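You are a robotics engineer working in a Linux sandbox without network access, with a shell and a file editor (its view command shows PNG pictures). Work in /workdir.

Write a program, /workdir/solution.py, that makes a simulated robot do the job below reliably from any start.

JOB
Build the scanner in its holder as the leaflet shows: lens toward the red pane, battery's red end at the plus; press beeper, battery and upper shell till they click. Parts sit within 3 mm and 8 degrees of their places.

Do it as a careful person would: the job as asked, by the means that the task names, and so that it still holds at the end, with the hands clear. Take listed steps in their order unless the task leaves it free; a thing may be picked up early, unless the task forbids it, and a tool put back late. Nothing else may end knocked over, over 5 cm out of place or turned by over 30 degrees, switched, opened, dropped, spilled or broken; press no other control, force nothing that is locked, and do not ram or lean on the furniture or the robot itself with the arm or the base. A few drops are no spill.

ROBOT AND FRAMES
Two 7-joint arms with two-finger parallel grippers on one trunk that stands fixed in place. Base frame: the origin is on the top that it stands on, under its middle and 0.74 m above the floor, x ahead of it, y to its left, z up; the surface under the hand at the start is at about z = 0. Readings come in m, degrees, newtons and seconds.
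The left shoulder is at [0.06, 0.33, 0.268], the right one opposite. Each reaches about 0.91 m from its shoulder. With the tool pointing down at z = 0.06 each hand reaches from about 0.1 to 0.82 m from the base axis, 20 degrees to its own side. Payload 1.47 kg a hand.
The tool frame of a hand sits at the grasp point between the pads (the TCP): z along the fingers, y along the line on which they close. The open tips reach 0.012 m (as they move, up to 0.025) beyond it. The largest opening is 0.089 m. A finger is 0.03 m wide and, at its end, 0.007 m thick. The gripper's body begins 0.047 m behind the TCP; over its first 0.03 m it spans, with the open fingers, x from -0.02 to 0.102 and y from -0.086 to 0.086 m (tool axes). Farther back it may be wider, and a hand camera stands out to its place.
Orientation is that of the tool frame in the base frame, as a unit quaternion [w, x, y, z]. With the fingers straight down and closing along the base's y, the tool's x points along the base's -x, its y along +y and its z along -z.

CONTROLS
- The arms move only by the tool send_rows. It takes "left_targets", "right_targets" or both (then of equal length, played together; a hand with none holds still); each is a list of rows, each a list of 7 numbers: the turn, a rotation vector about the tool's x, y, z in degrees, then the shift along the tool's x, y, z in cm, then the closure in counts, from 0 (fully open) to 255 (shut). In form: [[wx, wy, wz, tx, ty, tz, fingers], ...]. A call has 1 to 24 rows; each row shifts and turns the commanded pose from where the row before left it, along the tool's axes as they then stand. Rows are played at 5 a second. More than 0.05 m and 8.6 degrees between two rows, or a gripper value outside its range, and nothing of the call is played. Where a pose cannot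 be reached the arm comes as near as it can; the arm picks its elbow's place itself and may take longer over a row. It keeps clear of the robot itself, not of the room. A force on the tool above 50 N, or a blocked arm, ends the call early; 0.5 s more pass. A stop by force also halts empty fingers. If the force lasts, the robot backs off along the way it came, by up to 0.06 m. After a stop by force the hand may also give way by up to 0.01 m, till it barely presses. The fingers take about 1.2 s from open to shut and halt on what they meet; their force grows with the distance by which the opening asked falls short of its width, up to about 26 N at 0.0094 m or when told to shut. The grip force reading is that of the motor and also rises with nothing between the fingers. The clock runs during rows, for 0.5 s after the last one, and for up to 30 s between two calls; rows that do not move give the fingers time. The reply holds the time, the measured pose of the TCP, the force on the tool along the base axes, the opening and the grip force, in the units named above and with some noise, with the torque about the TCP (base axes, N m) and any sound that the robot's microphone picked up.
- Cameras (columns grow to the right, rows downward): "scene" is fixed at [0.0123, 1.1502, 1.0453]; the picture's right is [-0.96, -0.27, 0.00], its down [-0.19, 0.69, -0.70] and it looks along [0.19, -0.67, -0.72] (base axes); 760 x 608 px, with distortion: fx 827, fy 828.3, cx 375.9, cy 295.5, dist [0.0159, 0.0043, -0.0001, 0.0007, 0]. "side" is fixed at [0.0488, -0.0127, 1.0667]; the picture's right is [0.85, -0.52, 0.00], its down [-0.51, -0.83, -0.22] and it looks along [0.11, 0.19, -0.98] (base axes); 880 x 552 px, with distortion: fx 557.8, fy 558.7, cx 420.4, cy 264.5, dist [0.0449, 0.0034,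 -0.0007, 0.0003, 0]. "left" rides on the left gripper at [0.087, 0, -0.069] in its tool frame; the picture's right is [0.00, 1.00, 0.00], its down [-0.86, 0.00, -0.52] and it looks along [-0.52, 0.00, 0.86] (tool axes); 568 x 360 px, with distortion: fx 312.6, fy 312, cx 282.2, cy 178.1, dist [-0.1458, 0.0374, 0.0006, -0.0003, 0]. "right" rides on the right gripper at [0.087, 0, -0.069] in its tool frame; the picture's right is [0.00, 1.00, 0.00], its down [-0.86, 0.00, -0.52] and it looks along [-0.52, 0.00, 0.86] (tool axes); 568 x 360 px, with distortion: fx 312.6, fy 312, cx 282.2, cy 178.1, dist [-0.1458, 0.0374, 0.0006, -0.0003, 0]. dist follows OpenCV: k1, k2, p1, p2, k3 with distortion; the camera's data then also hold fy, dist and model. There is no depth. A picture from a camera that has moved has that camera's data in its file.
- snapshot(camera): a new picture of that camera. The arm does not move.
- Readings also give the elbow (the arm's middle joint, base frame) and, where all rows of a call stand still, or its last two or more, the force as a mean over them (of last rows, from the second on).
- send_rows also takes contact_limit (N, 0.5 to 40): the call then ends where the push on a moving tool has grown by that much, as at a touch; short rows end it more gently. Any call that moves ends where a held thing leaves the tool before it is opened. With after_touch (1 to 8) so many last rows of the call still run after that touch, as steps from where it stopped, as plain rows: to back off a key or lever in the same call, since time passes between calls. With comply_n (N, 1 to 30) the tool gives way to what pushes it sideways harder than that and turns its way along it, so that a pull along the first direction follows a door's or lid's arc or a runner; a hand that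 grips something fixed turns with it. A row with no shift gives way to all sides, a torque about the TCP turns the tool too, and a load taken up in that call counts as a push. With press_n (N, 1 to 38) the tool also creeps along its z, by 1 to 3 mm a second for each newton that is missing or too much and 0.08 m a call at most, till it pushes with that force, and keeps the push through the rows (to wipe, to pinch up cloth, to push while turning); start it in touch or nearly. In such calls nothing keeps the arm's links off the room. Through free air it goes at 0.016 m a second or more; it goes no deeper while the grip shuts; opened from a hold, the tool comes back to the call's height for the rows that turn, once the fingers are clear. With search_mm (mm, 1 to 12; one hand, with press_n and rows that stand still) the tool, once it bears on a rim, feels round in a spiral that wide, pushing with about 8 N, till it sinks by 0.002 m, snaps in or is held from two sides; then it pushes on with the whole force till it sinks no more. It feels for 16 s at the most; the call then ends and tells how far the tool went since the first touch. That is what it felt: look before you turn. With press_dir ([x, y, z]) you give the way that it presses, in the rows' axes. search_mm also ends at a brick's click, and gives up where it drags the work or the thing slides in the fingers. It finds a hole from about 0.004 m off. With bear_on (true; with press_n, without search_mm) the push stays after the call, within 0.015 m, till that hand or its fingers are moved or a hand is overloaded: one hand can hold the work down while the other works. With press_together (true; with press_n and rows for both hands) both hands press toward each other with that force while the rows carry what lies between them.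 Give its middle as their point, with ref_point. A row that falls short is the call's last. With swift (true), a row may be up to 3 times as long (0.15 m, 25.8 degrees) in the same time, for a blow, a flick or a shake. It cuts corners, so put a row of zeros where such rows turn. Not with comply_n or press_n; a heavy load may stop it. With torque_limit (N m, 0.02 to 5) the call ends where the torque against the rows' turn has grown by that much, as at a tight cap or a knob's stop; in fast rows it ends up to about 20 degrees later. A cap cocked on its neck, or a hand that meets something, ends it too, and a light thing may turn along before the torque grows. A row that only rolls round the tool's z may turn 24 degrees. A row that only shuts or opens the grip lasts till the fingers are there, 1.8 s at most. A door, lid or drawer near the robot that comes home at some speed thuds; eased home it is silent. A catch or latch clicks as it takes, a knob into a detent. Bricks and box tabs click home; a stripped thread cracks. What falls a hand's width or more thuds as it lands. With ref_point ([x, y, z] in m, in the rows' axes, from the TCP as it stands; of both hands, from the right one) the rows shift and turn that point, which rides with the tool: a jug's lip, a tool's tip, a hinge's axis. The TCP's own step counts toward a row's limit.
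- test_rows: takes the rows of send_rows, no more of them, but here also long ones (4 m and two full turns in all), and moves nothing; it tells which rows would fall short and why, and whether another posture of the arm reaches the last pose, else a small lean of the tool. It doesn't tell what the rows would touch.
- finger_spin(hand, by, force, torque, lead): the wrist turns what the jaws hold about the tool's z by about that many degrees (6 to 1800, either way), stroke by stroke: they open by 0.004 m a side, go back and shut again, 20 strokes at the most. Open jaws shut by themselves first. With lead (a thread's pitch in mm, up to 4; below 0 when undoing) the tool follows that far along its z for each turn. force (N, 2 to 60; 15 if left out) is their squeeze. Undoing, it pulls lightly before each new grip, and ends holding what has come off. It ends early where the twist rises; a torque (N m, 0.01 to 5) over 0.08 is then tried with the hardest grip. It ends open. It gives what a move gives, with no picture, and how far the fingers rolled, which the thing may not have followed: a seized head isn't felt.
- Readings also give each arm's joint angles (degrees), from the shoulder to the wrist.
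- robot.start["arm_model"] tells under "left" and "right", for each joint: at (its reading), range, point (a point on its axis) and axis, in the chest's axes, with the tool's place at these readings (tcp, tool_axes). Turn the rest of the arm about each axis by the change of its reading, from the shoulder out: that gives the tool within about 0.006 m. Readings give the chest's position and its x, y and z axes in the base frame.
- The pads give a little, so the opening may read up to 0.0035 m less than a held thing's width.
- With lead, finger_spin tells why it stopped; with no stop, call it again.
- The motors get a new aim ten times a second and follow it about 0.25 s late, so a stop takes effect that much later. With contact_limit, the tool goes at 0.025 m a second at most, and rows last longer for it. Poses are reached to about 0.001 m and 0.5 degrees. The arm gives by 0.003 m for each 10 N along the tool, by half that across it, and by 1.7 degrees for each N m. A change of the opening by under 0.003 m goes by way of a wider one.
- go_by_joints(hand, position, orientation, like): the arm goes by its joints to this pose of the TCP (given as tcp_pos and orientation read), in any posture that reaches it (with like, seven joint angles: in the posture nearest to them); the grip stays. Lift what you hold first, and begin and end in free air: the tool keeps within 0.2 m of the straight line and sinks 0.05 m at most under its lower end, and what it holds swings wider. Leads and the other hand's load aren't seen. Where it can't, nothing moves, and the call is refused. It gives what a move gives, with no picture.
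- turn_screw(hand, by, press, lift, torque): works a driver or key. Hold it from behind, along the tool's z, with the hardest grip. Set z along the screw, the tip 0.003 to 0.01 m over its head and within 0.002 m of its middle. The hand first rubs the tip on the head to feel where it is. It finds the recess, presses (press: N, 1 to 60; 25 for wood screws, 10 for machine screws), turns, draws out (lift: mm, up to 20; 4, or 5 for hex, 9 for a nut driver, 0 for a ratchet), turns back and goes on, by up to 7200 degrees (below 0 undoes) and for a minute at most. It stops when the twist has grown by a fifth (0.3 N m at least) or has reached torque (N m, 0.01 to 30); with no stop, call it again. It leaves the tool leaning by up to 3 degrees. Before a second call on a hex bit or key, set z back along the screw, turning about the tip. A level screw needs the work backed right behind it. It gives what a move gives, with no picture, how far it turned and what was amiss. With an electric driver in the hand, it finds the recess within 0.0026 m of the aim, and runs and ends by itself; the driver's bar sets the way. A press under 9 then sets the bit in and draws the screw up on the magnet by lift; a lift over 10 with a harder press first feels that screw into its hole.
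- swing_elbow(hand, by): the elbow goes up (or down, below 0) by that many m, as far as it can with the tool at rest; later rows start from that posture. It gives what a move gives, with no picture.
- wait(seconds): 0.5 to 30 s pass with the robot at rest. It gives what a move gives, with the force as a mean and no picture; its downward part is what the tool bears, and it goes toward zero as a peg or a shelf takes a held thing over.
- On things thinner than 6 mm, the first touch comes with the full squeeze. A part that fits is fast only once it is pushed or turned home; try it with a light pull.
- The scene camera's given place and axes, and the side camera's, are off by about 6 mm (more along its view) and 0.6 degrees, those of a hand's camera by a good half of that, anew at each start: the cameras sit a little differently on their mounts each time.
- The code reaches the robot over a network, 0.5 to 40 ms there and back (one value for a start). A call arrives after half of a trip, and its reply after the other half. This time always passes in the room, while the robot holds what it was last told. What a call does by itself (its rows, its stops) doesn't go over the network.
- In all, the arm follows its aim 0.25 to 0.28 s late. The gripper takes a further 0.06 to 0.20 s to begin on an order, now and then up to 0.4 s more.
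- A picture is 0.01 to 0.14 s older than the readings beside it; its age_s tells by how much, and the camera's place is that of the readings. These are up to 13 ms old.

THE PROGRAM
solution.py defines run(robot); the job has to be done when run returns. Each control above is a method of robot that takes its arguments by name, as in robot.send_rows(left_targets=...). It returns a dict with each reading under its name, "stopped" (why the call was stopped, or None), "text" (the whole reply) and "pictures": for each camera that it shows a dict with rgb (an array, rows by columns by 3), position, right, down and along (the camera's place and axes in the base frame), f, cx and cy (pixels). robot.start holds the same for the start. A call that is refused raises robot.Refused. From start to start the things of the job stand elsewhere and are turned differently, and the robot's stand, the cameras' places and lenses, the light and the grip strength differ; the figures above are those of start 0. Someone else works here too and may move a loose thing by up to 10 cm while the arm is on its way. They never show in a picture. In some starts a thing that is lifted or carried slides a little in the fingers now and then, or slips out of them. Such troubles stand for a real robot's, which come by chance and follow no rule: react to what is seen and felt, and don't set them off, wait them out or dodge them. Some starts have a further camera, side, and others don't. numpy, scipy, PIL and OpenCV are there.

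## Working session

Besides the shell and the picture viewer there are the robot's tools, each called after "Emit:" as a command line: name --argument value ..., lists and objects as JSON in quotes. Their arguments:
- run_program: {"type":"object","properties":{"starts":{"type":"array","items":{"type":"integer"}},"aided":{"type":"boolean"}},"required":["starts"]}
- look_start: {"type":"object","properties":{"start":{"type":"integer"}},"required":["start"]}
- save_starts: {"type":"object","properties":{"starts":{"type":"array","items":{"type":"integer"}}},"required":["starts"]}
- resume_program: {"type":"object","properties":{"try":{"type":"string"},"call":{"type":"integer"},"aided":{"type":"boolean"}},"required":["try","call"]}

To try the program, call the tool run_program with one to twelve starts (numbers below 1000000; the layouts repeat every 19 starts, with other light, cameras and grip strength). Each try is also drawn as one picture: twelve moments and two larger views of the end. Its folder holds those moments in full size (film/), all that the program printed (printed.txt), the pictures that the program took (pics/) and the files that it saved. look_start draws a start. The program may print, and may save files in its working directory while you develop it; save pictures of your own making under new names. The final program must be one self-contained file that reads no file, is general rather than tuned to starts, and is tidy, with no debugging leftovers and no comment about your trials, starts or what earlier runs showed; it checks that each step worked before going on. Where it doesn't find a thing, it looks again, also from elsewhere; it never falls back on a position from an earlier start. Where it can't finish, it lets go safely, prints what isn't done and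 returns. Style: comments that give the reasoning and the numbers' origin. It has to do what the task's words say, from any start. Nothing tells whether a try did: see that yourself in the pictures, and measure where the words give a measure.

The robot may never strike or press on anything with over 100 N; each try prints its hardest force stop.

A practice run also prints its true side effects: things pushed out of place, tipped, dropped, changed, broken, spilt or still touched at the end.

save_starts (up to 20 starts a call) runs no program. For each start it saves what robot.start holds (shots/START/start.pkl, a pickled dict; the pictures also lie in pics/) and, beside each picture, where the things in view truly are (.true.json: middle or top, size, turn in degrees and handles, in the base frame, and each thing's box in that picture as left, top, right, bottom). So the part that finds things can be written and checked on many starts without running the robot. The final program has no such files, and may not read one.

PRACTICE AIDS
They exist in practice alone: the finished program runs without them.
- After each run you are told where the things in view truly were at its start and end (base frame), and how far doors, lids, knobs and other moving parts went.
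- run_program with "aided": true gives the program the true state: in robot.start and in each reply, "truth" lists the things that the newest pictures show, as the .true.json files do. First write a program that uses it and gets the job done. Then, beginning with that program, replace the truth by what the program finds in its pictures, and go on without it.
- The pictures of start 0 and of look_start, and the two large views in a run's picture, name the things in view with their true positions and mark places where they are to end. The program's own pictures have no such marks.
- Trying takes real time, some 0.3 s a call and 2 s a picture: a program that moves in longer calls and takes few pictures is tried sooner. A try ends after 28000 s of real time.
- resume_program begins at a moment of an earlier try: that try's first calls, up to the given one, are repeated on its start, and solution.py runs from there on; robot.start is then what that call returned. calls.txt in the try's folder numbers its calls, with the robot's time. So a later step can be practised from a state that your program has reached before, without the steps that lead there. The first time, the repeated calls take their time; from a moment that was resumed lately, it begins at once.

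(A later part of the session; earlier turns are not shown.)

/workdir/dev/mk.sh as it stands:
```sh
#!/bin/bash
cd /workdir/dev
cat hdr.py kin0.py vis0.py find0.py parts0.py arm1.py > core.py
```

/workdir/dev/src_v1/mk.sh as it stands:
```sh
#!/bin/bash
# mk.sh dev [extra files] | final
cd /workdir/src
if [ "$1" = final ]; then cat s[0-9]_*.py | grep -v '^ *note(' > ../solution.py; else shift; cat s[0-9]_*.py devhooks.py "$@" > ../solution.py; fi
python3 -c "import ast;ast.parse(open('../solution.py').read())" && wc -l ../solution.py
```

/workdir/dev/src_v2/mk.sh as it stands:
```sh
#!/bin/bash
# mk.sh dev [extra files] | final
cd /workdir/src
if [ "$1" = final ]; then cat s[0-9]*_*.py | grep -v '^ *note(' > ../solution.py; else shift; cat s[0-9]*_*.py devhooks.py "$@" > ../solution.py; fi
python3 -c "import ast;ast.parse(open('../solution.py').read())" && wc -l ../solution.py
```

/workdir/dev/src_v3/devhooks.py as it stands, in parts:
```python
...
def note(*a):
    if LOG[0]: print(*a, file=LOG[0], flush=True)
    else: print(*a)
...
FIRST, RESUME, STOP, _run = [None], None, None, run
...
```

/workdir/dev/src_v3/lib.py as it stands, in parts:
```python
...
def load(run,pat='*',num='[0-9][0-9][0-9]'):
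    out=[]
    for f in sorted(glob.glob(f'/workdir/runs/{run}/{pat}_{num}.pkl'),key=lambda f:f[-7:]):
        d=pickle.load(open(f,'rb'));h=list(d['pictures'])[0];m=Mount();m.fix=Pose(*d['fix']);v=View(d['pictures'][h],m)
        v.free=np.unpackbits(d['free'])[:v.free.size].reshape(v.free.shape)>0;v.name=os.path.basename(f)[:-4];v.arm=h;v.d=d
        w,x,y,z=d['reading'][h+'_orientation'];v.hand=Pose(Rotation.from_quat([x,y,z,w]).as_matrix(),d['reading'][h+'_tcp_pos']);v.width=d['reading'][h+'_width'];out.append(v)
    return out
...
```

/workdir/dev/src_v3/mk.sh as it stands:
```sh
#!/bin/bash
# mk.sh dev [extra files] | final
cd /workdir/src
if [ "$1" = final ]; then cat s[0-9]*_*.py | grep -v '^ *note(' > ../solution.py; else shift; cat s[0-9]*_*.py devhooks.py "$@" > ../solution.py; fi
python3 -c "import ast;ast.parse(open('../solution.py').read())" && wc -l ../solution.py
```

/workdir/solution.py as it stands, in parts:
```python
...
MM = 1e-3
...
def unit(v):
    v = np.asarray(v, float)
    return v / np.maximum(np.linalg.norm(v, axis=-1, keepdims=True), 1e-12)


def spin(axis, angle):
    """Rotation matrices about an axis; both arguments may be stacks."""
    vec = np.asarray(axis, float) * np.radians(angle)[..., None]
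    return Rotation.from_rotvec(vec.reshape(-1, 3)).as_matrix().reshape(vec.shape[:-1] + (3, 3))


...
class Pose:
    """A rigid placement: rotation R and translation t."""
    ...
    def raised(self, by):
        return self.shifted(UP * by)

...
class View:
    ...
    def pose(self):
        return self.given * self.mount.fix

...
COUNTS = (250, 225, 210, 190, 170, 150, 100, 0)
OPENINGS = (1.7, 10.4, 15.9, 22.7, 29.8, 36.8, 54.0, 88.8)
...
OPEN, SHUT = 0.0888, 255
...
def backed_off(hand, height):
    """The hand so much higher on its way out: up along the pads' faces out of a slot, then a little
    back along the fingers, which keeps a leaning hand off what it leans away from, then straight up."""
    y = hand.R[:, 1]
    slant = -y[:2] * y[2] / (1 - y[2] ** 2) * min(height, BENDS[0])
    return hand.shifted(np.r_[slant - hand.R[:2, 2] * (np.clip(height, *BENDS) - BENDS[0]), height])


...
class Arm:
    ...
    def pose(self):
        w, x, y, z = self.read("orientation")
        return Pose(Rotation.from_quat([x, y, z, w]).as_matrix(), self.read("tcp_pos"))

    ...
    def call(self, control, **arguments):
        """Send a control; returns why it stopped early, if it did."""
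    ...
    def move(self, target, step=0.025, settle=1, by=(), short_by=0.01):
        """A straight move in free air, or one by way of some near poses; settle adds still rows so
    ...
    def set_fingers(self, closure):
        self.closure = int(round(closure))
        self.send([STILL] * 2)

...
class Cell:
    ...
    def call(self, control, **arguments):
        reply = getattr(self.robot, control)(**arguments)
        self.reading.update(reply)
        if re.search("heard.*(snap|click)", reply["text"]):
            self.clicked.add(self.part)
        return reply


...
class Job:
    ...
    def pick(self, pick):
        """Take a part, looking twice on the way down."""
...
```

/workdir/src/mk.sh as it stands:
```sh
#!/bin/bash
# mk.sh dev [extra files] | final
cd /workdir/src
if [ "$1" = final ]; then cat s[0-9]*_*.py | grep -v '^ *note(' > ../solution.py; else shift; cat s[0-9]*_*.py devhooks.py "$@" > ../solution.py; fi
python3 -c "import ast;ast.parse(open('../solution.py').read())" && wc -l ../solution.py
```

Emit:
run_program --starts '[53,54,55,56]' --aided false

```text
start 53: the program ran to its end; ended at 803 s after 513 calls; force stops 0; side effects: none; picture: runs/039_start53/film.png
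truly, at the start (base frame, m): lower scanner shell middle [0.28, 0.11, 0.011], turned 81.0 degrees; red scanner pane middle [0.228, -0.204, 0.02], turned -84.0 degrees; green lamp lens middle [0.273, -0.199, 0.02], turned -84.0 degrees; charging contact plate middle [0.318, -0.194, 0.02], turned -84.0 degrees; scan engine middle [0.453, -0.429, 0.011], turned 24.0 degrees; green circuit board middle [0.128, -0.147, 0.009], turned -27.0 degrees; white trigger switch middle [0.19, -0.415, 0.011], turned -37.0 degrees; orange trigger middle [0.335, -0.401, 0.011], turned -158.0 degrees; black beeper middle [0.431, -0.206, 0.008], turned -126.0 degrees; blue battery middle [0.279, -0.252, 0.017], turned -84.0 degrees; upper scanner shell middle [0.393, 0.403, 0.009], turned -52.0 degrees; leaflet middle [0.596, -0.051, 0.133], turned -93.0 degrees; small parts rack middle [0.276, -0.224, 0.008], turned -84.0 degrees
truly, at the end (base frame, m): lower scanner shell middle [0.306, -0.05, 0.023], turned -90.0 degrees; red scanner pane middle [0.372, -0.007, 0.029], turned -15.0 degrees; green lamp lens middle [0.374, -0.068, 0.029], turned 75.0 degrees; charging contact plate middle [0.224, -0.07, 0.029], turned 90.0 degrees; scan engine middle [0.367, -0.026, 0.028], turned -105.0 degrees; green circuit board middle [0.356, -0.067, 0.03], turned -105.0 degrees; white trigger switch middle [0.319, -0.07, 0.028], turned -90.0 degrees; orange trigger middle [0.319, -0.05, 0.028], turned -90.0 degrees; black beeper middle [0.352, -0.075, 0.03], turned 116.0 degrees; blue battery middle [0.269, -0.07, 0.029], turned -90.0 degrees; upper scanner shell middle [0.306, -0.05, 0.038], turned -90.0 degrees; small parts rack middle [0.276, -0.224, 0.008], turned -84.0 degrees
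Trying again: the trigger switch has turned in the fingers.
The scanner is built.

start 54: the program ran to its end; ended at 621 s after 418 calls; force stops 0; side effects: none; picture: runs/039_start54/film.png
truly, at the start (base frame, m): lower scanner shell middle [0.326, 0.467, 0.011], turned -62.0 degrees; red scanner pane middle [0.154, 0.125, 0.02], turned -87.0 degrees; green lamp lens middle [0.199, 0.128, 0.02], turned -87.0 degrees; charging contact plate middle [0.244, 0.13, 0.02], turned -87.0 degrees; scan engine middle [0.368, 0.002, 0.011], turned -10.0 degrees; green circuit board middle [0.254, -0.045, 0.009], turned 52.0 degrees; white trigger switch middle [0.395, 0.128, 0.011], turned 78.0 degrees; orange trigger middle [0.471, 0.346, 0.011], turned -179.0 degrees; black beeper middle [0.156, -0.151, 0.008], turned 69.0 degrees; blue battery middle [0.202, 0.074, 0.017], turned -87.0 degrees; upper scanner shell middle [0.108, 0.617, 0.009], turned -74.0 degrees; leaflet middle [0.613, 0.234, 0.133], turned -90.0 degrees; small parts rack middle [0.201, 0.103, 0.008], turned -87.0 degrees
truly, at the end (base frame, m): lower scanner shell middle [0.305, 0.25, 0.023], turned -90.0 degrees; red scanner pane middle [0.371, 0.292, 0.029], turned -15.0 degrees; green lamp lens middle [0.373, 0.231, 0.029], turned -105.0 degrees; charging contact plate middle [0.223, 0.23, 0.029], turned -90.0 degrees; scan engine middle [0.365, 0.274, 0.028], turned -105.0 degrees; green circuit board middle [0.354, 0.233, 0.03], turned -105.0 degrees; white trigger switch middle [0.317, 0.23, 0.028], turned 90.0 degrees; orange trigger middle [0.317, 0.249, 0.028], turned -90.0 degrees; black beeper middle [0.35, 0.225, 0.03], turned -66.0 degrees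; blue battery middle [0.268, 0.23, 0.029], turned -90.0 degrees; upper scanner shell middle [0.305, 0.25, 0.038], turned -90.0 degrees
The scanner is built.

start 55: the program ran to its end; ended at 662 s after 453 calls; force stops 0; side effects: none; picture: runs/039_start55/film.png
truly, at the start (base frame, m): lower scanner shell middle [0.191, 0.226, 0.011], turned -88.0 degrees; red scanner pane middle [0.213, -0.172, 0.02], turned -81.0 degrees; green lamp lens middle [0.257, -0.165, 0.02], turned -81.0 degrees; charging contact plate middle [0.302, -0.158, 0.02], turned -81.0 degrees; scan engine middle [0.315, -0.086, 0.011], turned -55.0 degrees; green circuit board middle [0.116, -0.18, 0.009], turned -43.0 degrees; white trigger switch middle [0.376, -0.127, 0.011], turned -55.0 degrees; orange trigger middle [0.21, -0.303, 0.011], turned 123.0 degrees; black beeper middle [0.173, -0.054, 0.008], turned -42.0 degrees; blue battery middle [0.266, -0.218, 0.017], turned -81.0 degrees; upper scanner shell middle [0.299, 0.455, 0.009], turned -80.0 degrees; leaflet middle [0.554, 0.051, 0.133], turned -97.0 degrees; small parts rack middle [0.261, -0.189, 0.008], turned -81.0 degrees
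truly, at the end (base frame, m): lower scanner shell middle [0.306, 0.05, 0.023], turned -90.0 degrees; red scanner pane middle [0.371, 0.092, 0.029], turned 165.0 degrees; green lamp lens middle [0.374, 0.031, 0.029], turned -105.0 degrees; charging contact plate middle [0.223, 0.03, 0.029], turned -89.0 degrees; scan engine middle [0.367, 0.074, 0.028], turned -106.0 degrees; green circuit board middle [0.356, 0.033, 0.03], turned -105.0 degrees; white trigger switch middle [0.319, 0.03, 0.028], turned 90.0 degrees; orange trigger middle [0.319, 0.05, 0.028], turned -91.0 degrees; black beeper middle [0.351, 0.025, 0.03], turned -157.0 degrees; blue battery middle [0.269, 0.03, 0.029], turned -89.0 degrees; upper scanner shell middle [0.306, 0.05, 0.038], turned -90.0 degrees; small parts rack middle [0.261, -0.189, 0.008], turned -81.0 degrees
The scanner is built.

start 56: the program ran to its end; ended at 1193 s after 685 calls; force stops 0; side effects: none; picture: runs/039_start56/film.png
truly, at the start (base frame, m): lower scanner shell middle [0.382, 0.413, 0.011], turned 79.0 degrees; red scanner pane middle [0.232, 0.084, 0.02], turned -80.0 degrees; green lamp lens middle [0.277, 0.092, 0.02], turned -80.0 degrees; charging contact plate middle [0.321, 0.1, 0.02], turned -80.0 degrees; scan engine middle [0.466, 0.163, 0.011], turned -7.0 degrees; green circuit board middle [0.457, -0.122, 0.009], turned -160.0 degrees; white trigger switch middle [0.369, -0.064, 0.011], turned -59.0 degrees; orange trigger middle [0.221, 0.363, 0.011], turned -116.0 degrees; black beeper middle [0.067, 0.114, 0.008], turned -129.0 degrees; blue battery middle [0.286, 0.04, 0.017], turned -80.0 degrees; upper scanner shell middle [0.171, 0.529, 0.009], turned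 -157.0 degrees; leaflet middle [0.613, 0.257, 0.133], turned -91.0 degrees; small parts rack middle [0.281, 0.068, 0.008], turned -80.0 degrees
truly, at the end (base frame, m): lower scanner shell middle [0.306, 0.25, 0.023], turned -90.0 degrees; red scanner pane middle [0.372, 0.292, 0.029], turned 164.0 degrees; green lamp lens middle [0.374, 0.231, 0.029], turned -105.0 degrees; charging contact plate middle [0.224, 0.23, 0.029], turned -90.0 degrees; scan engine middle [0.367, 0.273, 0.028], turned -105.0 degrees; white trigger switch middle [0.318, 0.23, 0.028], turned -90.0 degrees; orange trigger middle [0.319, 0.25, 0.028], turned -90.0 degrees; black beeper middle [0.352, 0.225, 0.03], turned -31.0 degrees; blue battery middle [0.269, 0.23, 0.029], turned -90.0 degrees; upper scanner shell middle [0.306, 0.25, 0.038], turned -90.0 degrees
Trying again: the lower shell slipped out of the fingers.
Trying again: the lower shell slipped out of the fingers.
Trying again: the contact plate slipped out of the fingers.
Trying again: the fingers did not get a proper hold of the contact plate.
The scanner is built.
```

View /workdir/runs/039_start56/film.png

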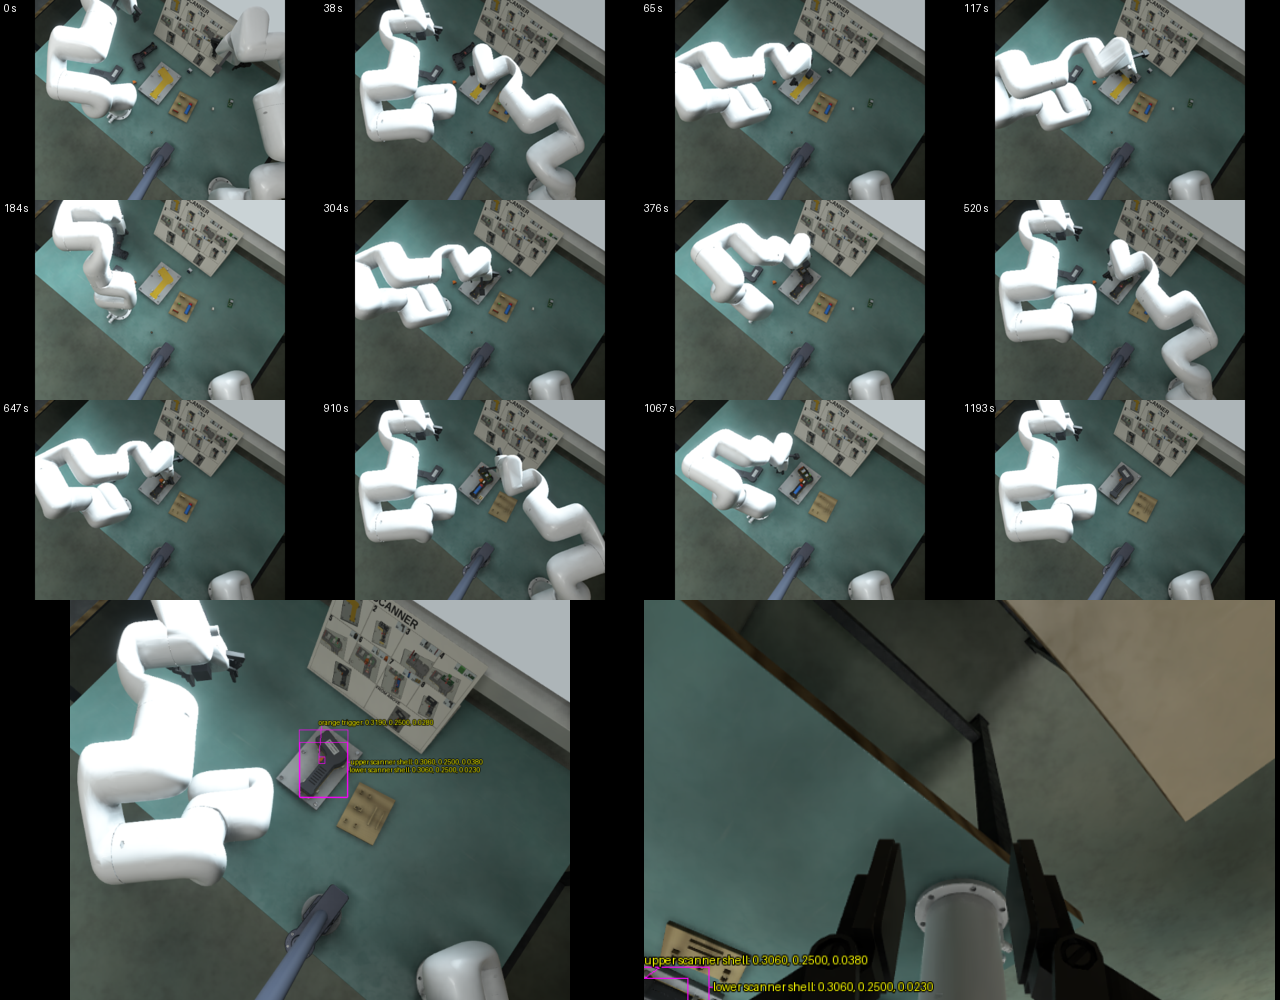

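```bash
cd /workdir/runs/039_start56; ls; ls pics | wc -l; ls pics | tail -5; ls film; grep -c . calls.txt; head -5 calls.txt | cut -c1-250; grep -n "snap\b\|heard" calls.txt | head; du -sh /workdir/runs; df -h /workdir | tail -1
```

```text
calls.txt
film
film.png
pics
printed.txt
solution.py
364
731_left.png
733_left.json
733_left.png
735_left.json
735_left.png
00_0s.png
01_38s.png
02_65s.png
03_117s.png
04_184s.png
05_304s.png
06_376s.png
07_520s.png
08_647s.png
09_910s.png
10_1067s.png
11_1193s.png
685
1 2.5 s go_by_joints
2 4.5 s go_by_joints
3 6.7 s go_by_joints
4 8.8 s go_by_joints
5 10.2 s go_by_joints
5.1G	/workdir/runs
/dev/vda        252G  6.7G   75G   9% /
```

```bash
cd /workdir/runs/039_start56; ls pics/*.png | tail -14 | tr '\n' ' '; python3 - <<'EOF'
import cv2,glob,numpy as np
f=sorted(glob.glob('pics/*.png'))[-12:-4]
ims=[(255*(cv2.imread(x)/255.)**.7).astype(np.uint8) for x in f]
cv2.imwrite('/tmp/a.png',np.vstack([np.hstack(ims[i:i+2]) for i in (0,2)]))
EOF
```

```text
pics/656_left.png pics/665_left.png pics/667_left.png pics/669_left.png pics/671_left.png pics/675_left.png pics/680_left.png pics/690_left.png pics/694_left.png pics/698_left.png pics/703_left.png pics/731_left.png pics/733_left.png pics/735_left.png 
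```

View /tmp/a.png

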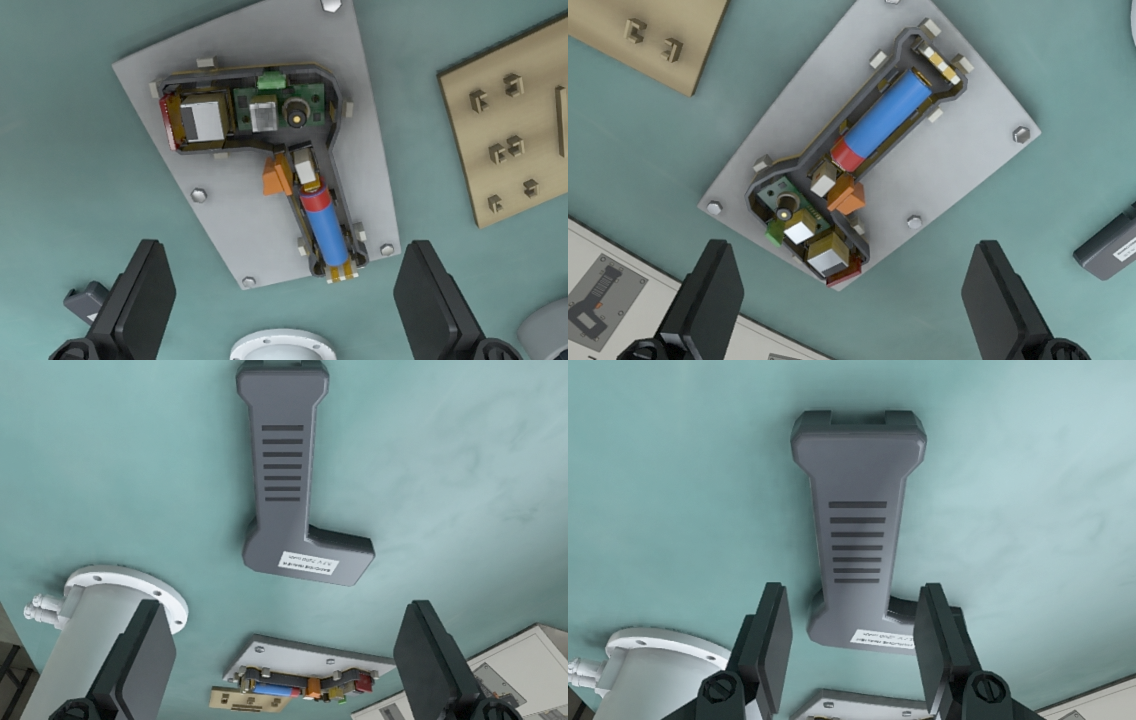

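```bash
cd /workdir/src; cp ../solution.py /workdir/dev/final_039.py; cat > lift.py <<'EOF'

# ---- forced drops in the lift ----
DROPS = globals().get('DROPS', ['pane', 'lens', 'battery', 'contact'])
_pick, _dropped = Job.pick, set()
def pick_with_drop(self, pick):
    _pick(self, pick)
    arm, part = pick.arm, pick.grip.part
    if part not in _dropped and (DROPS == 'all' or any(d in part.name for d in DROPS)):
        _dropped.add(part)
        rng = np.random.default_rng(int(abs(FIRST[0]['left_wrist_force'][0] * 1000 + arm.pose.t.sum() * 1e6)))
        h = rng.uniform(0.015, 0.09)
        arm.move(backed_off(arm.pose, h))
        lean = rng.uniform(0, 8)
        arm.move(Pose(spin(unit(np.r_[rng.normal(size=2), 0]), lean) @ arm.pose.R, arm.pose.t + np.r_[rng.normal(size=2) * 0.002, 0]))
        note(f"   FORCED DROP lift {h:.3f} lean {lean:.0f} at {arm.pose.t * 1000}")
        load, arm.load = arm.load, None
        arm.set_fingers(np.interp(arm.width / MM + 8, OPENINGS, COUNTS)); arm.move(arm.pose.raised(0.02)); arm.set_fingers(SHUT)
        arm.load = load
        arm.call('wait', seconds=0.5)
Job.pick = pick_with_drop
EOF
./mk.sh dev lift.py
```

```text
2250 ../solution.py
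```

Emit:
run_program --starts '[57,58,59,60]' --aided true

```text
start 57: the program ran to its end; ended at 1878 s after 980 calls; force stops 0; side effects: scan cell on the floor; picture: runs/040_start57/film.png
truly, at the start (base frame, m): lower scanner shell middle [0.179, 0.474, 0.011], turned -6.0 degrees; red scanner pane middle [0.254, 0.106, 0.02], turned -85.0 degrees; green lamp lens middle [0.299, 0.11, 0.02], turned -85.0 degrees; charging contact plate middle [0.344, 0.114, 0.02], turned -85.0 degrees; scan engine middle [0.403, -0.185, 0.011], turned -64.0 degrees; green circuit board middle [0.33, -0.046, 0.009], turned 67.0 degrees; white trigger switch middle [0.188, -0.071, 0.011], turned -83.0 degrees; orange trigger middle [0.409, -0.081, 0.011], turned 68.0 degrees; black beeper middle [0.513, -0.032, 0.008], turned -32.0 degrees; blue battery middle [0.304, 0.057, 0.017], turned -85.0 degrees; upper scanner shell middle [0.437, 0.561, 0.009], turned -121.0 degrees; leaflet middle [0.559, 0.218, 0.133], turned -85.0 degrees; small parts rack middle [0.301, 0.085, 0.008], turned -85.0 degrees
truly, at the end (base frame, m): lower scanner shell middle [0.305, 0.25, 0.023], turned -90.0 degrees; red scanner pane middle [0.37, 0.292, 0.029], turned 165.0 degrees; green lamp lens middle [0.373, 0.231, 0.029], turned -105.0 degrees; charging contact plate middle [0.344, 0.115, 0.02], turned -85.0 degrees; scan engine middle [0.365, 0.274, 0.028], turned -105.0 degrees; green circuit board middle [0.354, 0.232, 0.03], turned -105.0 degrees; white trigger switch middle [0.317, 0.23, 0.028], turned 90.0 degrees; orange trigger middle [0.317, 0.25, 0.028], turned -90.0 degrees; black beeper middle [0.35, 0.224, 0.03], turned -48.0 degrees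; blue battery middle [0.108, -0.523, -0.731], turned -129.0 degrees; upper scanner shell middle [0.437, 0.561, 0.009], turned -121.0 degrees
Trying again: the red pane slipped out of the fingers.
Trying again: the red pane slipped out of the fingers.
Trying again: the lamp lens slipped out of the fingers.
Trying again: the battery slipped out of the fingers.
Trying again: the battery was not found.
Trying again: the battery was not found.
Trying again: the battery was not found.
Trying again: the battery was not found.
Trying again: the battery was not found.
Stopped: the battery was not found.
Not fitted: battery, contact plate, upper shell.
END clock cpu 677

start 58: the program ran to its end; ended at 1831 s after 969 calls; force stops 0; side effects: scan cell on the floor; picture: runs/040_start58/film.png
truly, at the start (base frame, m): lower scanner shell middle [0.195, 0.182, 0.011], turned -99.0 degrees; red scanner pane middle [0.228, -0.128, 0.02], turned -106.0 degrees; green lamp lens middle [0.272, -0.14, 0.02], turned -106.0 degrees; charging contact plate middle [0.315, -0.153, 0.02], turned -106.0 degrees; scan engine middle [0.153, -0.252, 0.011], turned 157.0 degrees; green circuit board middle [0.327, -0.055, 0.009], turned 161.0 degrees; white trigger switch middle [0.335, -0.279, 0.011], turned 9.0 degrees; orange trigger middle [0.226, -0.285, 0.011], turned -145.0 degrees; black beeper middle [0.175, 0.047, 0.008], turned 37.0 degrees; blue battery middle [0.257, -0.192, 0.017], turned -106.0 degrees; upper scanner shell middle [0.292, 0.48, 0.009], turned -151.0 degrees; leaflet middle [0.563, 0.023, 0.133], turned -77.0 degrees; small parts rack middle [0.265, -0.164, 0.008], turned -106.0 degrees
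truly, at the end (base frame, m): lower scanner shell middle [0.306, 0.05, 0.023], turned -90.0 degrees; red scanner pane middle [0.371, 0.092, 0.029], turned -15.0 degrees; green lamp lens middle [0.374, 0.031, 0.029], turned 74.0 degrees; charging contact plate middle [0.314, -0.152, 0.02], turned -105.0 degrees; scan engine middle [0.366, 0.074, 0.028], turned -105.0 degrees; green circuit board middle [0.356, 0.033, 0.03], turned -105.0 degrees; white trigger switch middle [0.318, 0.03, 0.028], turned 90.0 degrees; orange trigger middle [0.319, 0.05, 0.028], turned -90.0 degrees; black beeper middle [0.351, 0.024, 0.03], turned 120.0 degrees; blue battery middle [-0.087, -0.922, -0.731], turned 154.0 degrees; upper scanner shell middle [0.292, 0.48, 0.009], turned -151.0 degrees; small parts rack middle [0.264, -0.164, 0.008], turned -105.0 degrees
Trying again: the red pane slipped out of the fingers.
Trying again: the right arm finds no clear way.
Trying again: the lamp lens slipped out of the fingers.
Trying again: the left arm cannot reach down there.
Trying again: the battery slipped out of the fingers.
Trying again: the battery was not found.
Trying again: the battery was not found.
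Trying again: the battery was not found.
Trying again: the battery was not found.
Trying again: the battery was not found.
Stopped: the battery was not found.
Not fitted: battery, contact plate, upper shell.
END clock cpu 612

start 59: the program ran to its end; ended at 2208 s after 1151 calls; force stops 0; side effects: none; picture: runs/040_start59/film.png
truly, at the start (base frame, m): lower scanner shell middle [0.266, 0.286, 0.011], turned -97.0 degrees; red scanner pane middle [0.138, -0.136, 0.02], turned -88.0 degrees; green lamp lens middle [0.183, -0.134, 0.02], turned -88.0 degrees; charging contact plate middle [0.228, -0.133, 0.02], turned -88.0 degrees; scan engine middle [0.18, -0.263, 0.011], turned 40.0 degrees; green circuit board middle [0.461, -0.241, 0.009], turned 52.0 degrees; white trigger switch middle [0.257, -0.054, 0.011], turned 60.0 degrees; orange trigger middle [0.36, 0.19, 0.011], turned -60.0 degrees; black beeper middle [0.343, -0.239, 0.008], turned -168.0 degrees; blue battery middle [0.185, -0.188, 0.017], turned -88.0 degrees; upper scanner shell middle [0.303, 0.492, 0.009], turned -109.0 degrees; leaflet middle [0.538, 0.093, 0.133], turned -93.0 degrees; small parts rack middle [0.184, -0.159, 0.008], turned -88.0 degrees
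truly, at the end (base frame, m): lower scanner shell middle [0.305, 0.05, 0.023], turned -90.0 degrees; red scanner pane middle [0.37, 0.092, 0.029], turned -15.0 degrees; green lamp lens middle [0.373, 0.031, 0.029], turned -105.0 degrees; charging contact plate middle [0.227, -0.131, 0.02], turned -87.0 degrees; scan engine middle [0.366, 0.074, 0.028], turned -105.0 degrees; green circuit board middle [0.355, 0.033, 0.03], turned -105.0 degrees; white trigger switch middle [0.318, 0.03, 0.028], turned -90.0 degrees; orange trigger middle [0.317, 0.05, 0.028], turned -90.0 degrees; black beeper middle [0.35, 0.025, 0.03], turned 128.0 degrees; blue battery middle [0.268, 0.03, 0.03], turned 91.0 degrees; upper scanner shell middle [0.303, 0.492, 0.009], turned -109.0 degrees
Trying again: the red pane slipped out of the fingers.
Trying again: the lamp lens slipped out of the fingers.
Trying again: the trigger slipped out of the fingers.
Trying again: the trigger slipped out of the fingers.
Trying again: the battery slipped out of the fingers.
Trying again: the contact plate was not found.
Trying again: the contact plate was not found.
Trying again: the contact plate was not found.
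Trying again: the contact plate was not found.
Trying again: the contact plate was not found.
Stopped: the contact plate was not found.
Not fitted: contact plate, upper shell.
END clock cpu 747

start 60: the program ran to its end; ended at 1969 s after 1064 calls; force stops 0; side effects: none; picture: runs/040_start60/film.png
truly, at the start (base frame, m): lower scanner shell middle [0.393, 0.109, 0.011], turned 86.0 degrees; red scanner pane middle [0.301, -0.217, 0.02], turned -74.0 degrees; green lamp lens middle [0.344, -0.205, 0.02], turned -74.0 degrees; charging contact plate middle [0.387, -0.193, 0.02], turned -74.0 degrees; scan engine middle [0.485, -0.127, 0.011], turned 106.0 degrees; green circuit board middle [0.21, -0.426, 0.009], turned 28.0 degrees; white trigger switch middle [0.197, -0.252, 0.011], turned -33.0 degrees; orange trigger middle [0.182, -0.171, 0.011], turned 176.0 degrees; black beeper middle [0.213, -0.305, 0.008], turned 95.0 degrees; blue battery middle [0.358, -0.256, 0.017], turned -74.0 degrees; upper scanner shell middle [0.211, 0.312, 0.009], turned 7.0 degrees; leaflet middle [0.615, -0.026, 0.133], turned -91.0 degrees; small parts rack middle [0.351, -0.229, 0.008], turned -74.0 degrees
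truly, at the end (base frame, m): lower scanner shell middle [0.305, -0.05, 0.023], turned -90.0 degrees; red scanner pane middle [0.37, -0.008, 0.029], turned -15.0 degrees; green lamp lens middle [0.373, -0.068, 0.029], turned -105.0 degrees; charging contact plate middle [0.388, -0.195, 0.02], turned -75.0 degrees; scan engine middle [0.365, -0.026, 0.028], turned -106.0 degrees; green circuit board middle [0.355, -0.067, 0.03], turned -105.0 degrees; white trigger switch middle [0.317, -0.07, 0.028], turned -90.0 degrees; orange trigger middle [0.317, -0.05, 0.028], turned -90.0 degrees; black beeper middle [0.35, -0.075, 0.03], turned -122.0 degrees; blue battery middle [0.268, -0.07, 0.03], turned 90.0 degrees; upper scanner shell middle [0.211, 0.312, 0.009], turned 7.0 degrees; small parts rack middle [0.351, -0.23, 0.008], turned -75.0 degrees
Trying again: the red pane slipped out of the fingers.
Trying again: the lamp lens slipped out of the fingers.
Trying again: the circuit board slipped out of the fingers.
Trying again: the battery slipped out of the fingers.
Trying again: the contact plate was not found.
Trying again: the contact plate was not found.
Trying again: the contact plate was not found.
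Trying again: the contact plate was not found.
Trying again: the contact plate was not found.
Stopped: the contact plate was not found.
Not fitted: contact plate, upper shell.
END clock cpu 621
```

```bash
cd /workdir; for s in 59 60; do awk '/===== battery/{p=1} p' runs/040_start$s/log.txt | grep -v "pic \|   fit \|peaks\|track\|stock\|flat " | sed 's/  */ /g' | cut -c1-190 | head -52; echo; done
```

```text
===== battery call 580 clock 948.5 cpu 153
 direct left 0.0 1.9 spare 0.016
 confirm 0.83 0.60 <err [ 0.03 0.07 -0. ] yaw 0.3 tilt 9>
 confirm 0.78 0.60 <err [-0.33 -0.03 -0. ] yaw 0.2 tilt 9>
 both <err [-0.09 0.05 -0. ] yaw 0.4 tilt 9>
 shut 18.2 of 18.0 [0.65 0.54 0.32] False
 baseline [-0.32 0.21 0.99] yaw -0.3 tilt 0.3
 FORCED DROP lift 0.074 lean 4 at [ 194.2 -187.6 114.9]
Trying again: the battery slipped out of the fingers.
 search battery at [ 202. -138.5 14. ] views 4 1.84 [ 215.43 -156.35 8. ] yaw -142.5 tilt 0.0 <err [ 0.43 -0.35 -0. ] yaw -179.5 tilt 137>
 relay left 0.0 w 18.0 [ 227.13 -171.58 42.43] yaw 45.0 tilt 180.0 -> 0.0 [ 320. -180. 0.] yaw 150.0 tilt 0.0
 confirm 0.92 0.60 <err [ 0.12 -0.22 -0. ] yaw -179.4 tilt 137>
 confirm 0.87 0.60 <err [-0.09 0.13 -0. ] yaw -179.2 tilt 137>
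 both <err [ 0.05 -0.08 -0. ] yaw -179.3 tilt 137>
 shut 17.7 of 18.0 [-0.99 -0.23 -0.23] False
 baseline [ 0.45 -0. 0.07] yaw 0.0 tilt 0.3
 put [-0.6 0.53 -0.03] true [0.12 0.09 0.14] tilt 137
 moved
 direct left 0.0 0.6 spare 0.016
 confirm 0.83 0.60 <err [-0.2 -0.01 -0. ] yaw -179.6 tilt 135>
 confirm 0.85 0.60 <err [-0.38 -0.5 -0. ] yaw -179.7 tilt 135>
 both <err [-0.25 -0.21 -0. ] yaw -179.7 tilt 135>
 shut 18.5 of 18.0 [ 0.45 -0.79 -0.13] False
 baseline [0.08 0. 0.52] yaw 0.2 tilt 0.2
 hold 0.79 slide -0.3 width 18.5 true [ 0.49 -0.14 0.3 ] tilt 139
 shell 0.85 [0.26 0.28 0. ] yaw 0.0 tilt 0.0
 landed [ 1.39 -0.43 6.5 ]
 heights [6.5 5.1] clicked False true [ 0.2 0.32 -0.3 ] tilt 139
 press 10 [0.1 0.99 5. ] clicked False
 call 659 send_rows ['heard: snap']
 press 16 [ 0.7 -0.31 0.8 ] clicked True
 call 660 send_rows stopped in row 2 (left hand): the held thing left the tool; the commanded pose is now the measured one []
 shell 0.80 [-0.21 -0.43 0. ] yaw 0.1 tilt 0.0
 inspect battery 0.80 [-0.23 -0.09 1.21] yaw 0.4 tilt 0.4 <err [ 0.38 -0.28 -1.4 ] yaw 179.4 tilt 120>
===== contact plate call 669 clock 1085.2 cpu 175
 direct left 0.0 0.1 spare 0.016
 confirm 0.54 -0.37 <err [-0.12 -4.62 -0.45] yaw 1.6 tilt 0>
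 moved
 search contact plate at [-53.5 -51. 3.5] views 2 0.37 [-82.2 -46.25 13.46] yaw 128.1 tilt 90.0 <err [-309.3 96.29 -6.54] yaw 35.1 tilt 0>
 look 1 of 4
 search contact plate at [212.5 113.5 14. ] views 4 -0.00 [222.49 91.43 33. ] yaw -6.8 tilt 137.6 <err [ -6.9 229.85 4.48] yaw 80.2 tilt 0>
 search contact plate at [212.5 1.5 14. ] views 4 0.19 [225.93 -0.26 26.66] yaw 151.9 tilt 125.5 <err [ -6.34 122.95 -0.05] yaw 58.9 tilt 0>
 search contact plate at [212.5 54. 14. ] views 4 0.18 [212.54 71.28 19.79] yaw -135.8 tilt 95.0 <err [-14.95 190.79 -1.21] yaw -48.8 tilt 0>
Trying again: the contact plate was not found.
 REFUSED [ 2.1 -62.5 28.4 159.8 34.3 78.2 55.8] [ 47.74 -85.93 57.86 171.48 68.89 86.34 110. ] it found no way there; nothing moved
 search contact plate at [-39.5 -51. 14. ] views 2 0.48 [-35.16 -32.33 51.54] yaw -69.1 tilt 167.0 <err [-263.32 101. 20.29] yaw 17.9 tilt 0>
 search contact plate at [212.5 26. 14. ] views 4 0.28 [226.22 -4.16 28.51] yaw 156.3 tilt 137.7 <err [ 1.17 134.37 -0.03] yaw 63.3 tilt 0>
 search contact plate at [ 6. 285. 3.5] views 2 0.68 [ 8.53 277.79 25.47] yaw 12.2 tilt 132.5 <err [-216.52 417.08 -2.33] yaw -80.8 tilt 0>
 search contact plate at [212.5 54. 14. ] views 4 0.23 [212.23 74.64 17.99] yaw 45.7 tilt 89.2 <err [-14.7 194.09 -1.86] yaw -47.3 tilt 0>
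 search contact plate at [212.5 1.5 14. ] views 4 0.26 [216.4 -15.09 13.91] yaw -15.6 tilt 89.3 <err [-11.83 127.4 -5.96] yaw 71.4 tilt 0>
Trying again: the contact plate was not found.
 REFUSED [ 2.7 -62.3 28.8 159.6 34. 78.1 56.1] [ 49.25 -85.51 57.56 171.63 68.55 85.87 110. ] it found no way there; nothing moved

===== battery call 465 clock 749.0 cpu 126
 direct left 0.0 0.1 spare 0.016
 confirm 0.87 0.60 <err [-0.01 0.67 -0. ] yaw 0.1 tilt 9>
 confirm 0.79 0.60 <err [-0.66 0.05 -0. ] yaw -0.2 tilt 9>
 both <err [-0.16 0.36 -0. ] yaw -0.1 tilt 9>
 shut 18.0 of 18.0 [ 0.86 -0.16 -0.03] False
 baseline [ 0.41 -0. 0.63] yaw 0.2 tilt 0.0
 FORCED DROP lift 0.088 lean 5 at [ 359.7 -253.9 127.6]
Trying again: the battery slipped out of the fingers.
 search battery at [ 322.5 -259.5 21. ] views 4 1.73 [ 338.31 -244.48 12.1 ] yaw -41.2 tilt 8.5 <err [ 0.19 0.52 -1. ] yaw 173.8 tilt 141>
 relay left 0.0 w 64.4 [ 343.89 -243.58 39.26] yaw -41.2 tilt 171.5 -> 0.2 [290. 120. 0.] yaw 60.0 tilt 0.0
 confirm 0.92 1.06 <err [ 0.24 0.52 -1. ] yaw 173.8 tilt 141>
 confirm 0.87 1.20 <err [-0.55 1.01 -1. ] yaw 174.0 tilt 141>
 both <err [-0.05 0.63 -1. ] yaw 174.1 tilt 141>
 shut 65.3 of 64.4 [ 0.14 0.25 -0.36] False
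 baseline [-0. -0.51 1.23] yaw 0.1 tilt 0.1
 put [ 1.26 -0.97 -0.01] true [ 0.77 -0.74 -0.68] tilt 142
 moved
 direct left 0.1 0.1 spare 0.016
 confirm 0.92 0.60 <err [ 0.58 0.62 -0. ] yaw 179.8 tilt 126>
 confirm 0.88 0.60 <err [-0.23 1.34 -0. ] yaw 179.7 tilt 126>
 both <err [0.11 1.04 0. ] yaw 179.7 tilt 126>
 shut 18.2 of 18.0 [-0.51 0.26 -0.53] False
 baseline [-0.59 0. 1.13] yaw -0.2 tilt 0.3
 hold 0.83 slide 0.3 width 18.2 true [ 1.05 -0.4 -0.6 ] tilt 128
 shell 0.82 [-0.16 0.65 -0. ] yaw -0.0 tilt 0.0
 landed [ 0.76 -0.31 6.1 ]
 heights [6.1 5.5] clicked False true [ 0.49 -0.36 0.1 ] tilt 128
 press 10 [0.58 0.1 5.5 ] clicked False
 call 543 send_rows ['heard: snap']
 press 16 [ 0.28 -1.3 0.8 ] clicked True
 call 544 send_rows stopped in row 2 (left hand): the held thing left the tool; the commanded pose is now the measured one []
 shell 0.79 [-0.43 -0.18 -0. ] yaw 0.1 tilt 0.0
 inspect battery 0.81 [0.39 0.22 1. ] yaw 0.0 tilt 3.1 <err [ 0.54 1.2 -1.4 ] yaw 179.8 tilt 140>
===== contact plate call 553 clock 896.5 cpu 155
 direct left 0.0 0.5 spare 0.016
 confirm 0.54 -0.32 <err [-1.09 5.31 -0.45] yaw 0.9 tilt 0>
 moved
 search contact plate at [ 518.5 -228. 3.5] views 4 0.48 [ 519.45 -232.78 16.66] yaw 99.2 tilt 98.8 <err [131.09 -26.37 -5.1 ] yaw -5.8 tilt 0>
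 search contact plate at [214. -70.5 17.5] views 4 0.40 [216.97 -58.91 16.42] yaw 72.5 tilt 91.4 <err [-171.39 124.55 -3.86] yaw -32.5 tilt 0>
 search contact plate at [214. 10. 17.5] views 4 0.26 [219.27 -6.99 27.35] yaw -171.2 tilt 128.6 <err [-174.88 194.63 0.14] yaw 83.8 tilt 0>
 search contact plate at [214. -98.5 17.5] views 4 0.15 [ 218.37 -102.01 27.37] yaw -71.3 tilt 112.1 <err [-159.8 88.75 3.03] yaw 3.7 tilt 0>
 search contact plate at [193. 370.5 21. ] views 4 0.47 [200.34 374.19 31.2 ] yaw -176.7 tilt 139.8 <err [-188.04 561.74 2.38] yaw 78.3 tilt 0>
Trying again: the contact plate was not found.
 search contact plate at [ 518.5 -228. 3.5] views 4 0.53 [ 521.17 -222.84 27.26] yaw -142.7 tilt 171.3 <err [131.61 -27.07 -4.16] yaw -67.7 tilt 0>
 search contact plate at [214. -70.5 17.5] views 4 0.40 [217.87 -61. 19.12] yaw -144.6 tilt 108.4 <err [-172.89 123.39 -4.53] yaw -69.6 tilt 0>
 search contact plate at [ 522. -186. 3.5] views 4 0.43 [ 522.43 -213.13 27.36] yaw 77.7 tilt 168.1 <err [132.06 -17.85 -3.95] yaw -27.3 tilt 0>
 search contact plate at [ 522. -126.5 3.5] views 4 0.63 [ 521.19 -125.18 16.21] yaw 103.7 tilt 106.5 <err [132.75 80.88 -7.08] yaw -1.3 tilt 0>
Trying again: the contact plate was not found.
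 search contact plate at [ 518.5 -228. 3.5] views 4 0.50 [ 520.84 -219.47 28.04] yaw -20.4 tilt 171.2 <err [131.38 -25.47 -3.37] yaw 54.6 tilt 0>
 search contact plate at [214. -70.5 17.5] views 4 0.35 [237.03 -92.94 31.1 ] yaw 5.7 tilt 136.3 <err [-158.92 101.45 2.75] yaw 80.7 tilt 0>
 search contact plate at [217.5 -98.5 17.5] views 4 0.20 [ 235.55 -112.6 16.8 ] yaw 23.1 tilt 67.1 <err [-162.19 86.69 1.28] yaw -81.9 tilt 0>
```

```bash
cd /workdir; for s in 59 60; do grep -n "stock rack" runs/040_start$s/log.txt | head -1 | sed 's/  */ /g'; awk '/===== contact/{p=1} p' runs/040_start$s/log.txt | sed 's/  */ /g' | cut -c1-190 | head -14; echo; done; grep -h -A4 "===== contact" runs/03[4-8]*/log.txt | grep "track\|confirm" | sed 's/  */ /g' | cut -c1-150
```

```text
24: stock rack 1.60 [ 185.73 -161.16 -0. ] yaw -87.0 tilt 0.0 <err [ 1.73 -2.16 7.5 ] yaw 1.0 tilt 0>
===== contact plate call 669 clock 1085.2 cpu 175
 direct left 0.0 0.1 spare 0.016
 pic 168 call 671
 track -0.52/0.54 [ 226.88 -135.62 8. ] yaw -85.4 tilt 0.0 | -0.09/0.00 [ 237.12 -130.5 8. ] yaw -87.0 tilt 0.0
 confirm 0.54 -0.37 <err [-0.12 -4.62 -0.45] yaw 1.6 tilt 0>
 moved
 pic 169 call 673
 pic 170 call 675
 pic 171 call 677
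 pic 172 call 679
 pic 173 call 681
 pic 174 call 684
 peaks [0.24 0.22 0.22 0.22 0.22 0.2 ]
 pic 175 call 689

24: stock rack 1.57 [ 349.46 -225.58 -0. ] yaw -74.4 tilt 0.0 <err [-1.54 3.42 7.5 ] yaw -0.4 tilt 0>
===== contact plate call 553 clock 896.5 cpu 155
 direct left 0.0 0.5 spare 0.016
 pic 146 call 555
 track -0.53/0.54 [ 386.91 -189.69 8. ] yaw -74.1 tilt 0.0 | -0.13/0.00 [ 377.95 -175.61 8. ] yaw -74.4 tilt 0.0
 confirm 0.54 -0.32 <err [-1.09 5.31 -0.45] yaw 0.9 tilt 0>
 moved
 pic 147 call 557
 pic 148 call 559
 pic 149 call 561
 pic 150 call 563
 pic 151 call 565
 pic 152 call 567
 peaks [0.27 0.25 0.24 0.22 0.21 0.21]
 pic 153 call 571

 track -0.30/0.88 [343.12 114.93 8. ] yaw 96.0 tilt 0.0 | -0.08/0.00 [353.36 116.21 8. ] yaw 95.0 tilt 0.0
 confirm 0.88 0.54 <err [-0.88 -0.07 -0.45] yaw 1.0 tilt 0>
 track -0.40/0.78 [ 227.2 -132.81 8. ] yaw -87.0 tilt 0.0 | -0.06/0.00 [ 237.44 -132.81 8. ] yaw -87.3 tilt 0.0
 confirm 0.78 0.56 <err [-0.8 -0.81 -0.45] yaw 1.0 tilt 0>
 track -0.17/0.91 [ 186.4 -104.27 8. ] yaw -75.6 tilt 0.0 | -0.19/0.00 [ 186.4 -104.27 8. ] yaw -75.6 tilt 0.0
 confirm 0.91 0.52 <err [ 0.4 -0.27 -0.45] yaw 0.4 tilt 0>
 track -0.39/0.80 [343.89 67.28 8. ] yaw -93.2 tilt 0.0 | -0.24/0.00 [333.65 68.56 8. ] yaw -3.4 tilt 0.0
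 confirm 0.80 0.60 <err [ 0.89 0.28 -0.45] yaw -0.2 tilt 0>
 track -0.26/0.90 [ 387.98 -191.8 8. ] yaw -74.7 tilt 0.0 | -0.26/0.00 [ 373.9 -177.72 8. ] yaw -44.3 tilt 0.0
 confirm 0.90 0.54 <err [ 0.98 0.2 -0.45] yaw 0.3 tilt 0>
 track -0.30/0.83 [358.09 -79.65 8. ] yaw 87.4 tilt 0.0 | -0.24/0.00 [347.85 -79.65 8. ] yaw 176.8 tilt 0.0
 confirm 0.83 0.58 <err [ 1.09 0.35 -0.45] yaw 1.4 tilt 0>
 track -0.28/0.82 [ 344.25 -138.93 8. ] yaw 106.5 tilt 0.0 | -0.24/0.00 [ 330.17 -124.85 8. ] yaw 121.2 tilt 0.0
 confirm 0.82 0.55 <err [ 0.25 1.07 -0.45] yaw 1.5 tilt 0>
 track -0.34/0.83 [ 396.83 -153.57 8. ] yaw 91.6 tilt 0.0 | -0.02/0.00 [ 407.07 -153.57 8. ] yaw 90.7 tilt 0.0
 confirm 0.83 0.53 <err [-1.17 -0.57 -0.45] yaw 0.6 tilt 0>
 track -0.31/0.80 [ 298.36 -280.68 8. ] yaw 72.4 tilt 0.0 | -0.19/0.00 [ 312.44 -266.6 8. ] yaw 72.8 tilt 0.0
 confirm 0.80 0.55 <err [ 0.36 0.32 -0.45] yaw 0.4 tilt 0>
 track -0.23/0.90 [ 321.32 -148.02 8. ] yaw -73.5 tilt 0.0 | -0.20/0.00 [ 307.24 -133.94 8. ] yaw -43.3 tilt 0.0
 confirm 0.90 0.52 <err [ 1.32 -1.02 -0.45] yaw -0.5 tilt 0>
 track -0.26/0.86 [ 274.7 -141.66 8. ] yaw -86.8 tilt 0.0 | -0.22/0.00 [ 273.42 -141.66 8. ] yaw -87.2 tilt 0.0
 confirm 0.86 0.54 <err [ 0.7 -0.66 -0.45] yaw 0.2 tilt 0>
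 track -0.36/0.88 [361.4 -90.34 8. ] yaw -99.2 tilt 0.0 | -0.05/0.00 [374.2 -76.26 8. ] yaw -100.0 tilt 0.0
 confirm 0.88 0.57 <err [-1.6 -0.34 -0.45] yaw 0.8 tilt 0>
 track -0.38/0.86 [ 424.5 -137.68 8. ] yaw -68.6 tilt 0.0 | -0.05/0.00 [ 433.46 -133.84 8. ] yaw -68.8 tilt 0.0
 confirm 0.86 0.56 <err [ 0.5 0.32 -0.45] yaw 0.4 tilt 0>
```

```bash
cd /workdir; python3 - <<'EOF'
import pickle,glob,numpy as np,cv2
ims=[]
for run,nums in (('040_start59',(168,172,173)),('040_start60',(146,150,151))):
    row=[]
    for n in nums:
        d=pickle.load(open(glob.glob(f'runs/{run}/*_{n:03d}.pkl')[0],'rb'));im=list(d['pictures'].values())[0]['rgb']
        row.append((255*(im[...,::-1]/255.)**.8).astype(np.uint8))
        if n==nums[0]: print(d['places']['rack'][1],d['truth']['small parts rack']['centre'],d['truth']['small parts rack']['yaw'],d['places']['contact plate'][1],d['truth']['charging contact plate'])
    ims.append(np.hstack(row))
cv2.imwrite('/tmp/a.png',np.vstack(ims))
EOF
```

```text
[ 1.85731895e-01 -1.61163807e-01 -8.42886293e-09] [0.183, -0.159, 0.008] -87.0 [ 0.22937962 -0.13423731  0.008     ] {'name': 'charging contact plate', 'centre': [0.227, -0.131, 0.02], 'size': [0.024, 0.004, 0.023], 'yaw': -87.0, 'tilt': 0, 'foot_top_z': [0.008, 0.031]}
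[ 3.49462736e-01 -2.25583987e-01 -8.33389420e-09] [0.351, -0.23, 0.008] -75.0 [ 0.38620702 -0.18980665  0.008     ] {'name': 'charging contact plate', 'centre': [0.388, -0.195, 0.02], 'size': [0.024, 0.004, 0.023], 'yaw': -75.0, 'tilt': 0, 'foot_top_z': [0.008, 0.031]}
```

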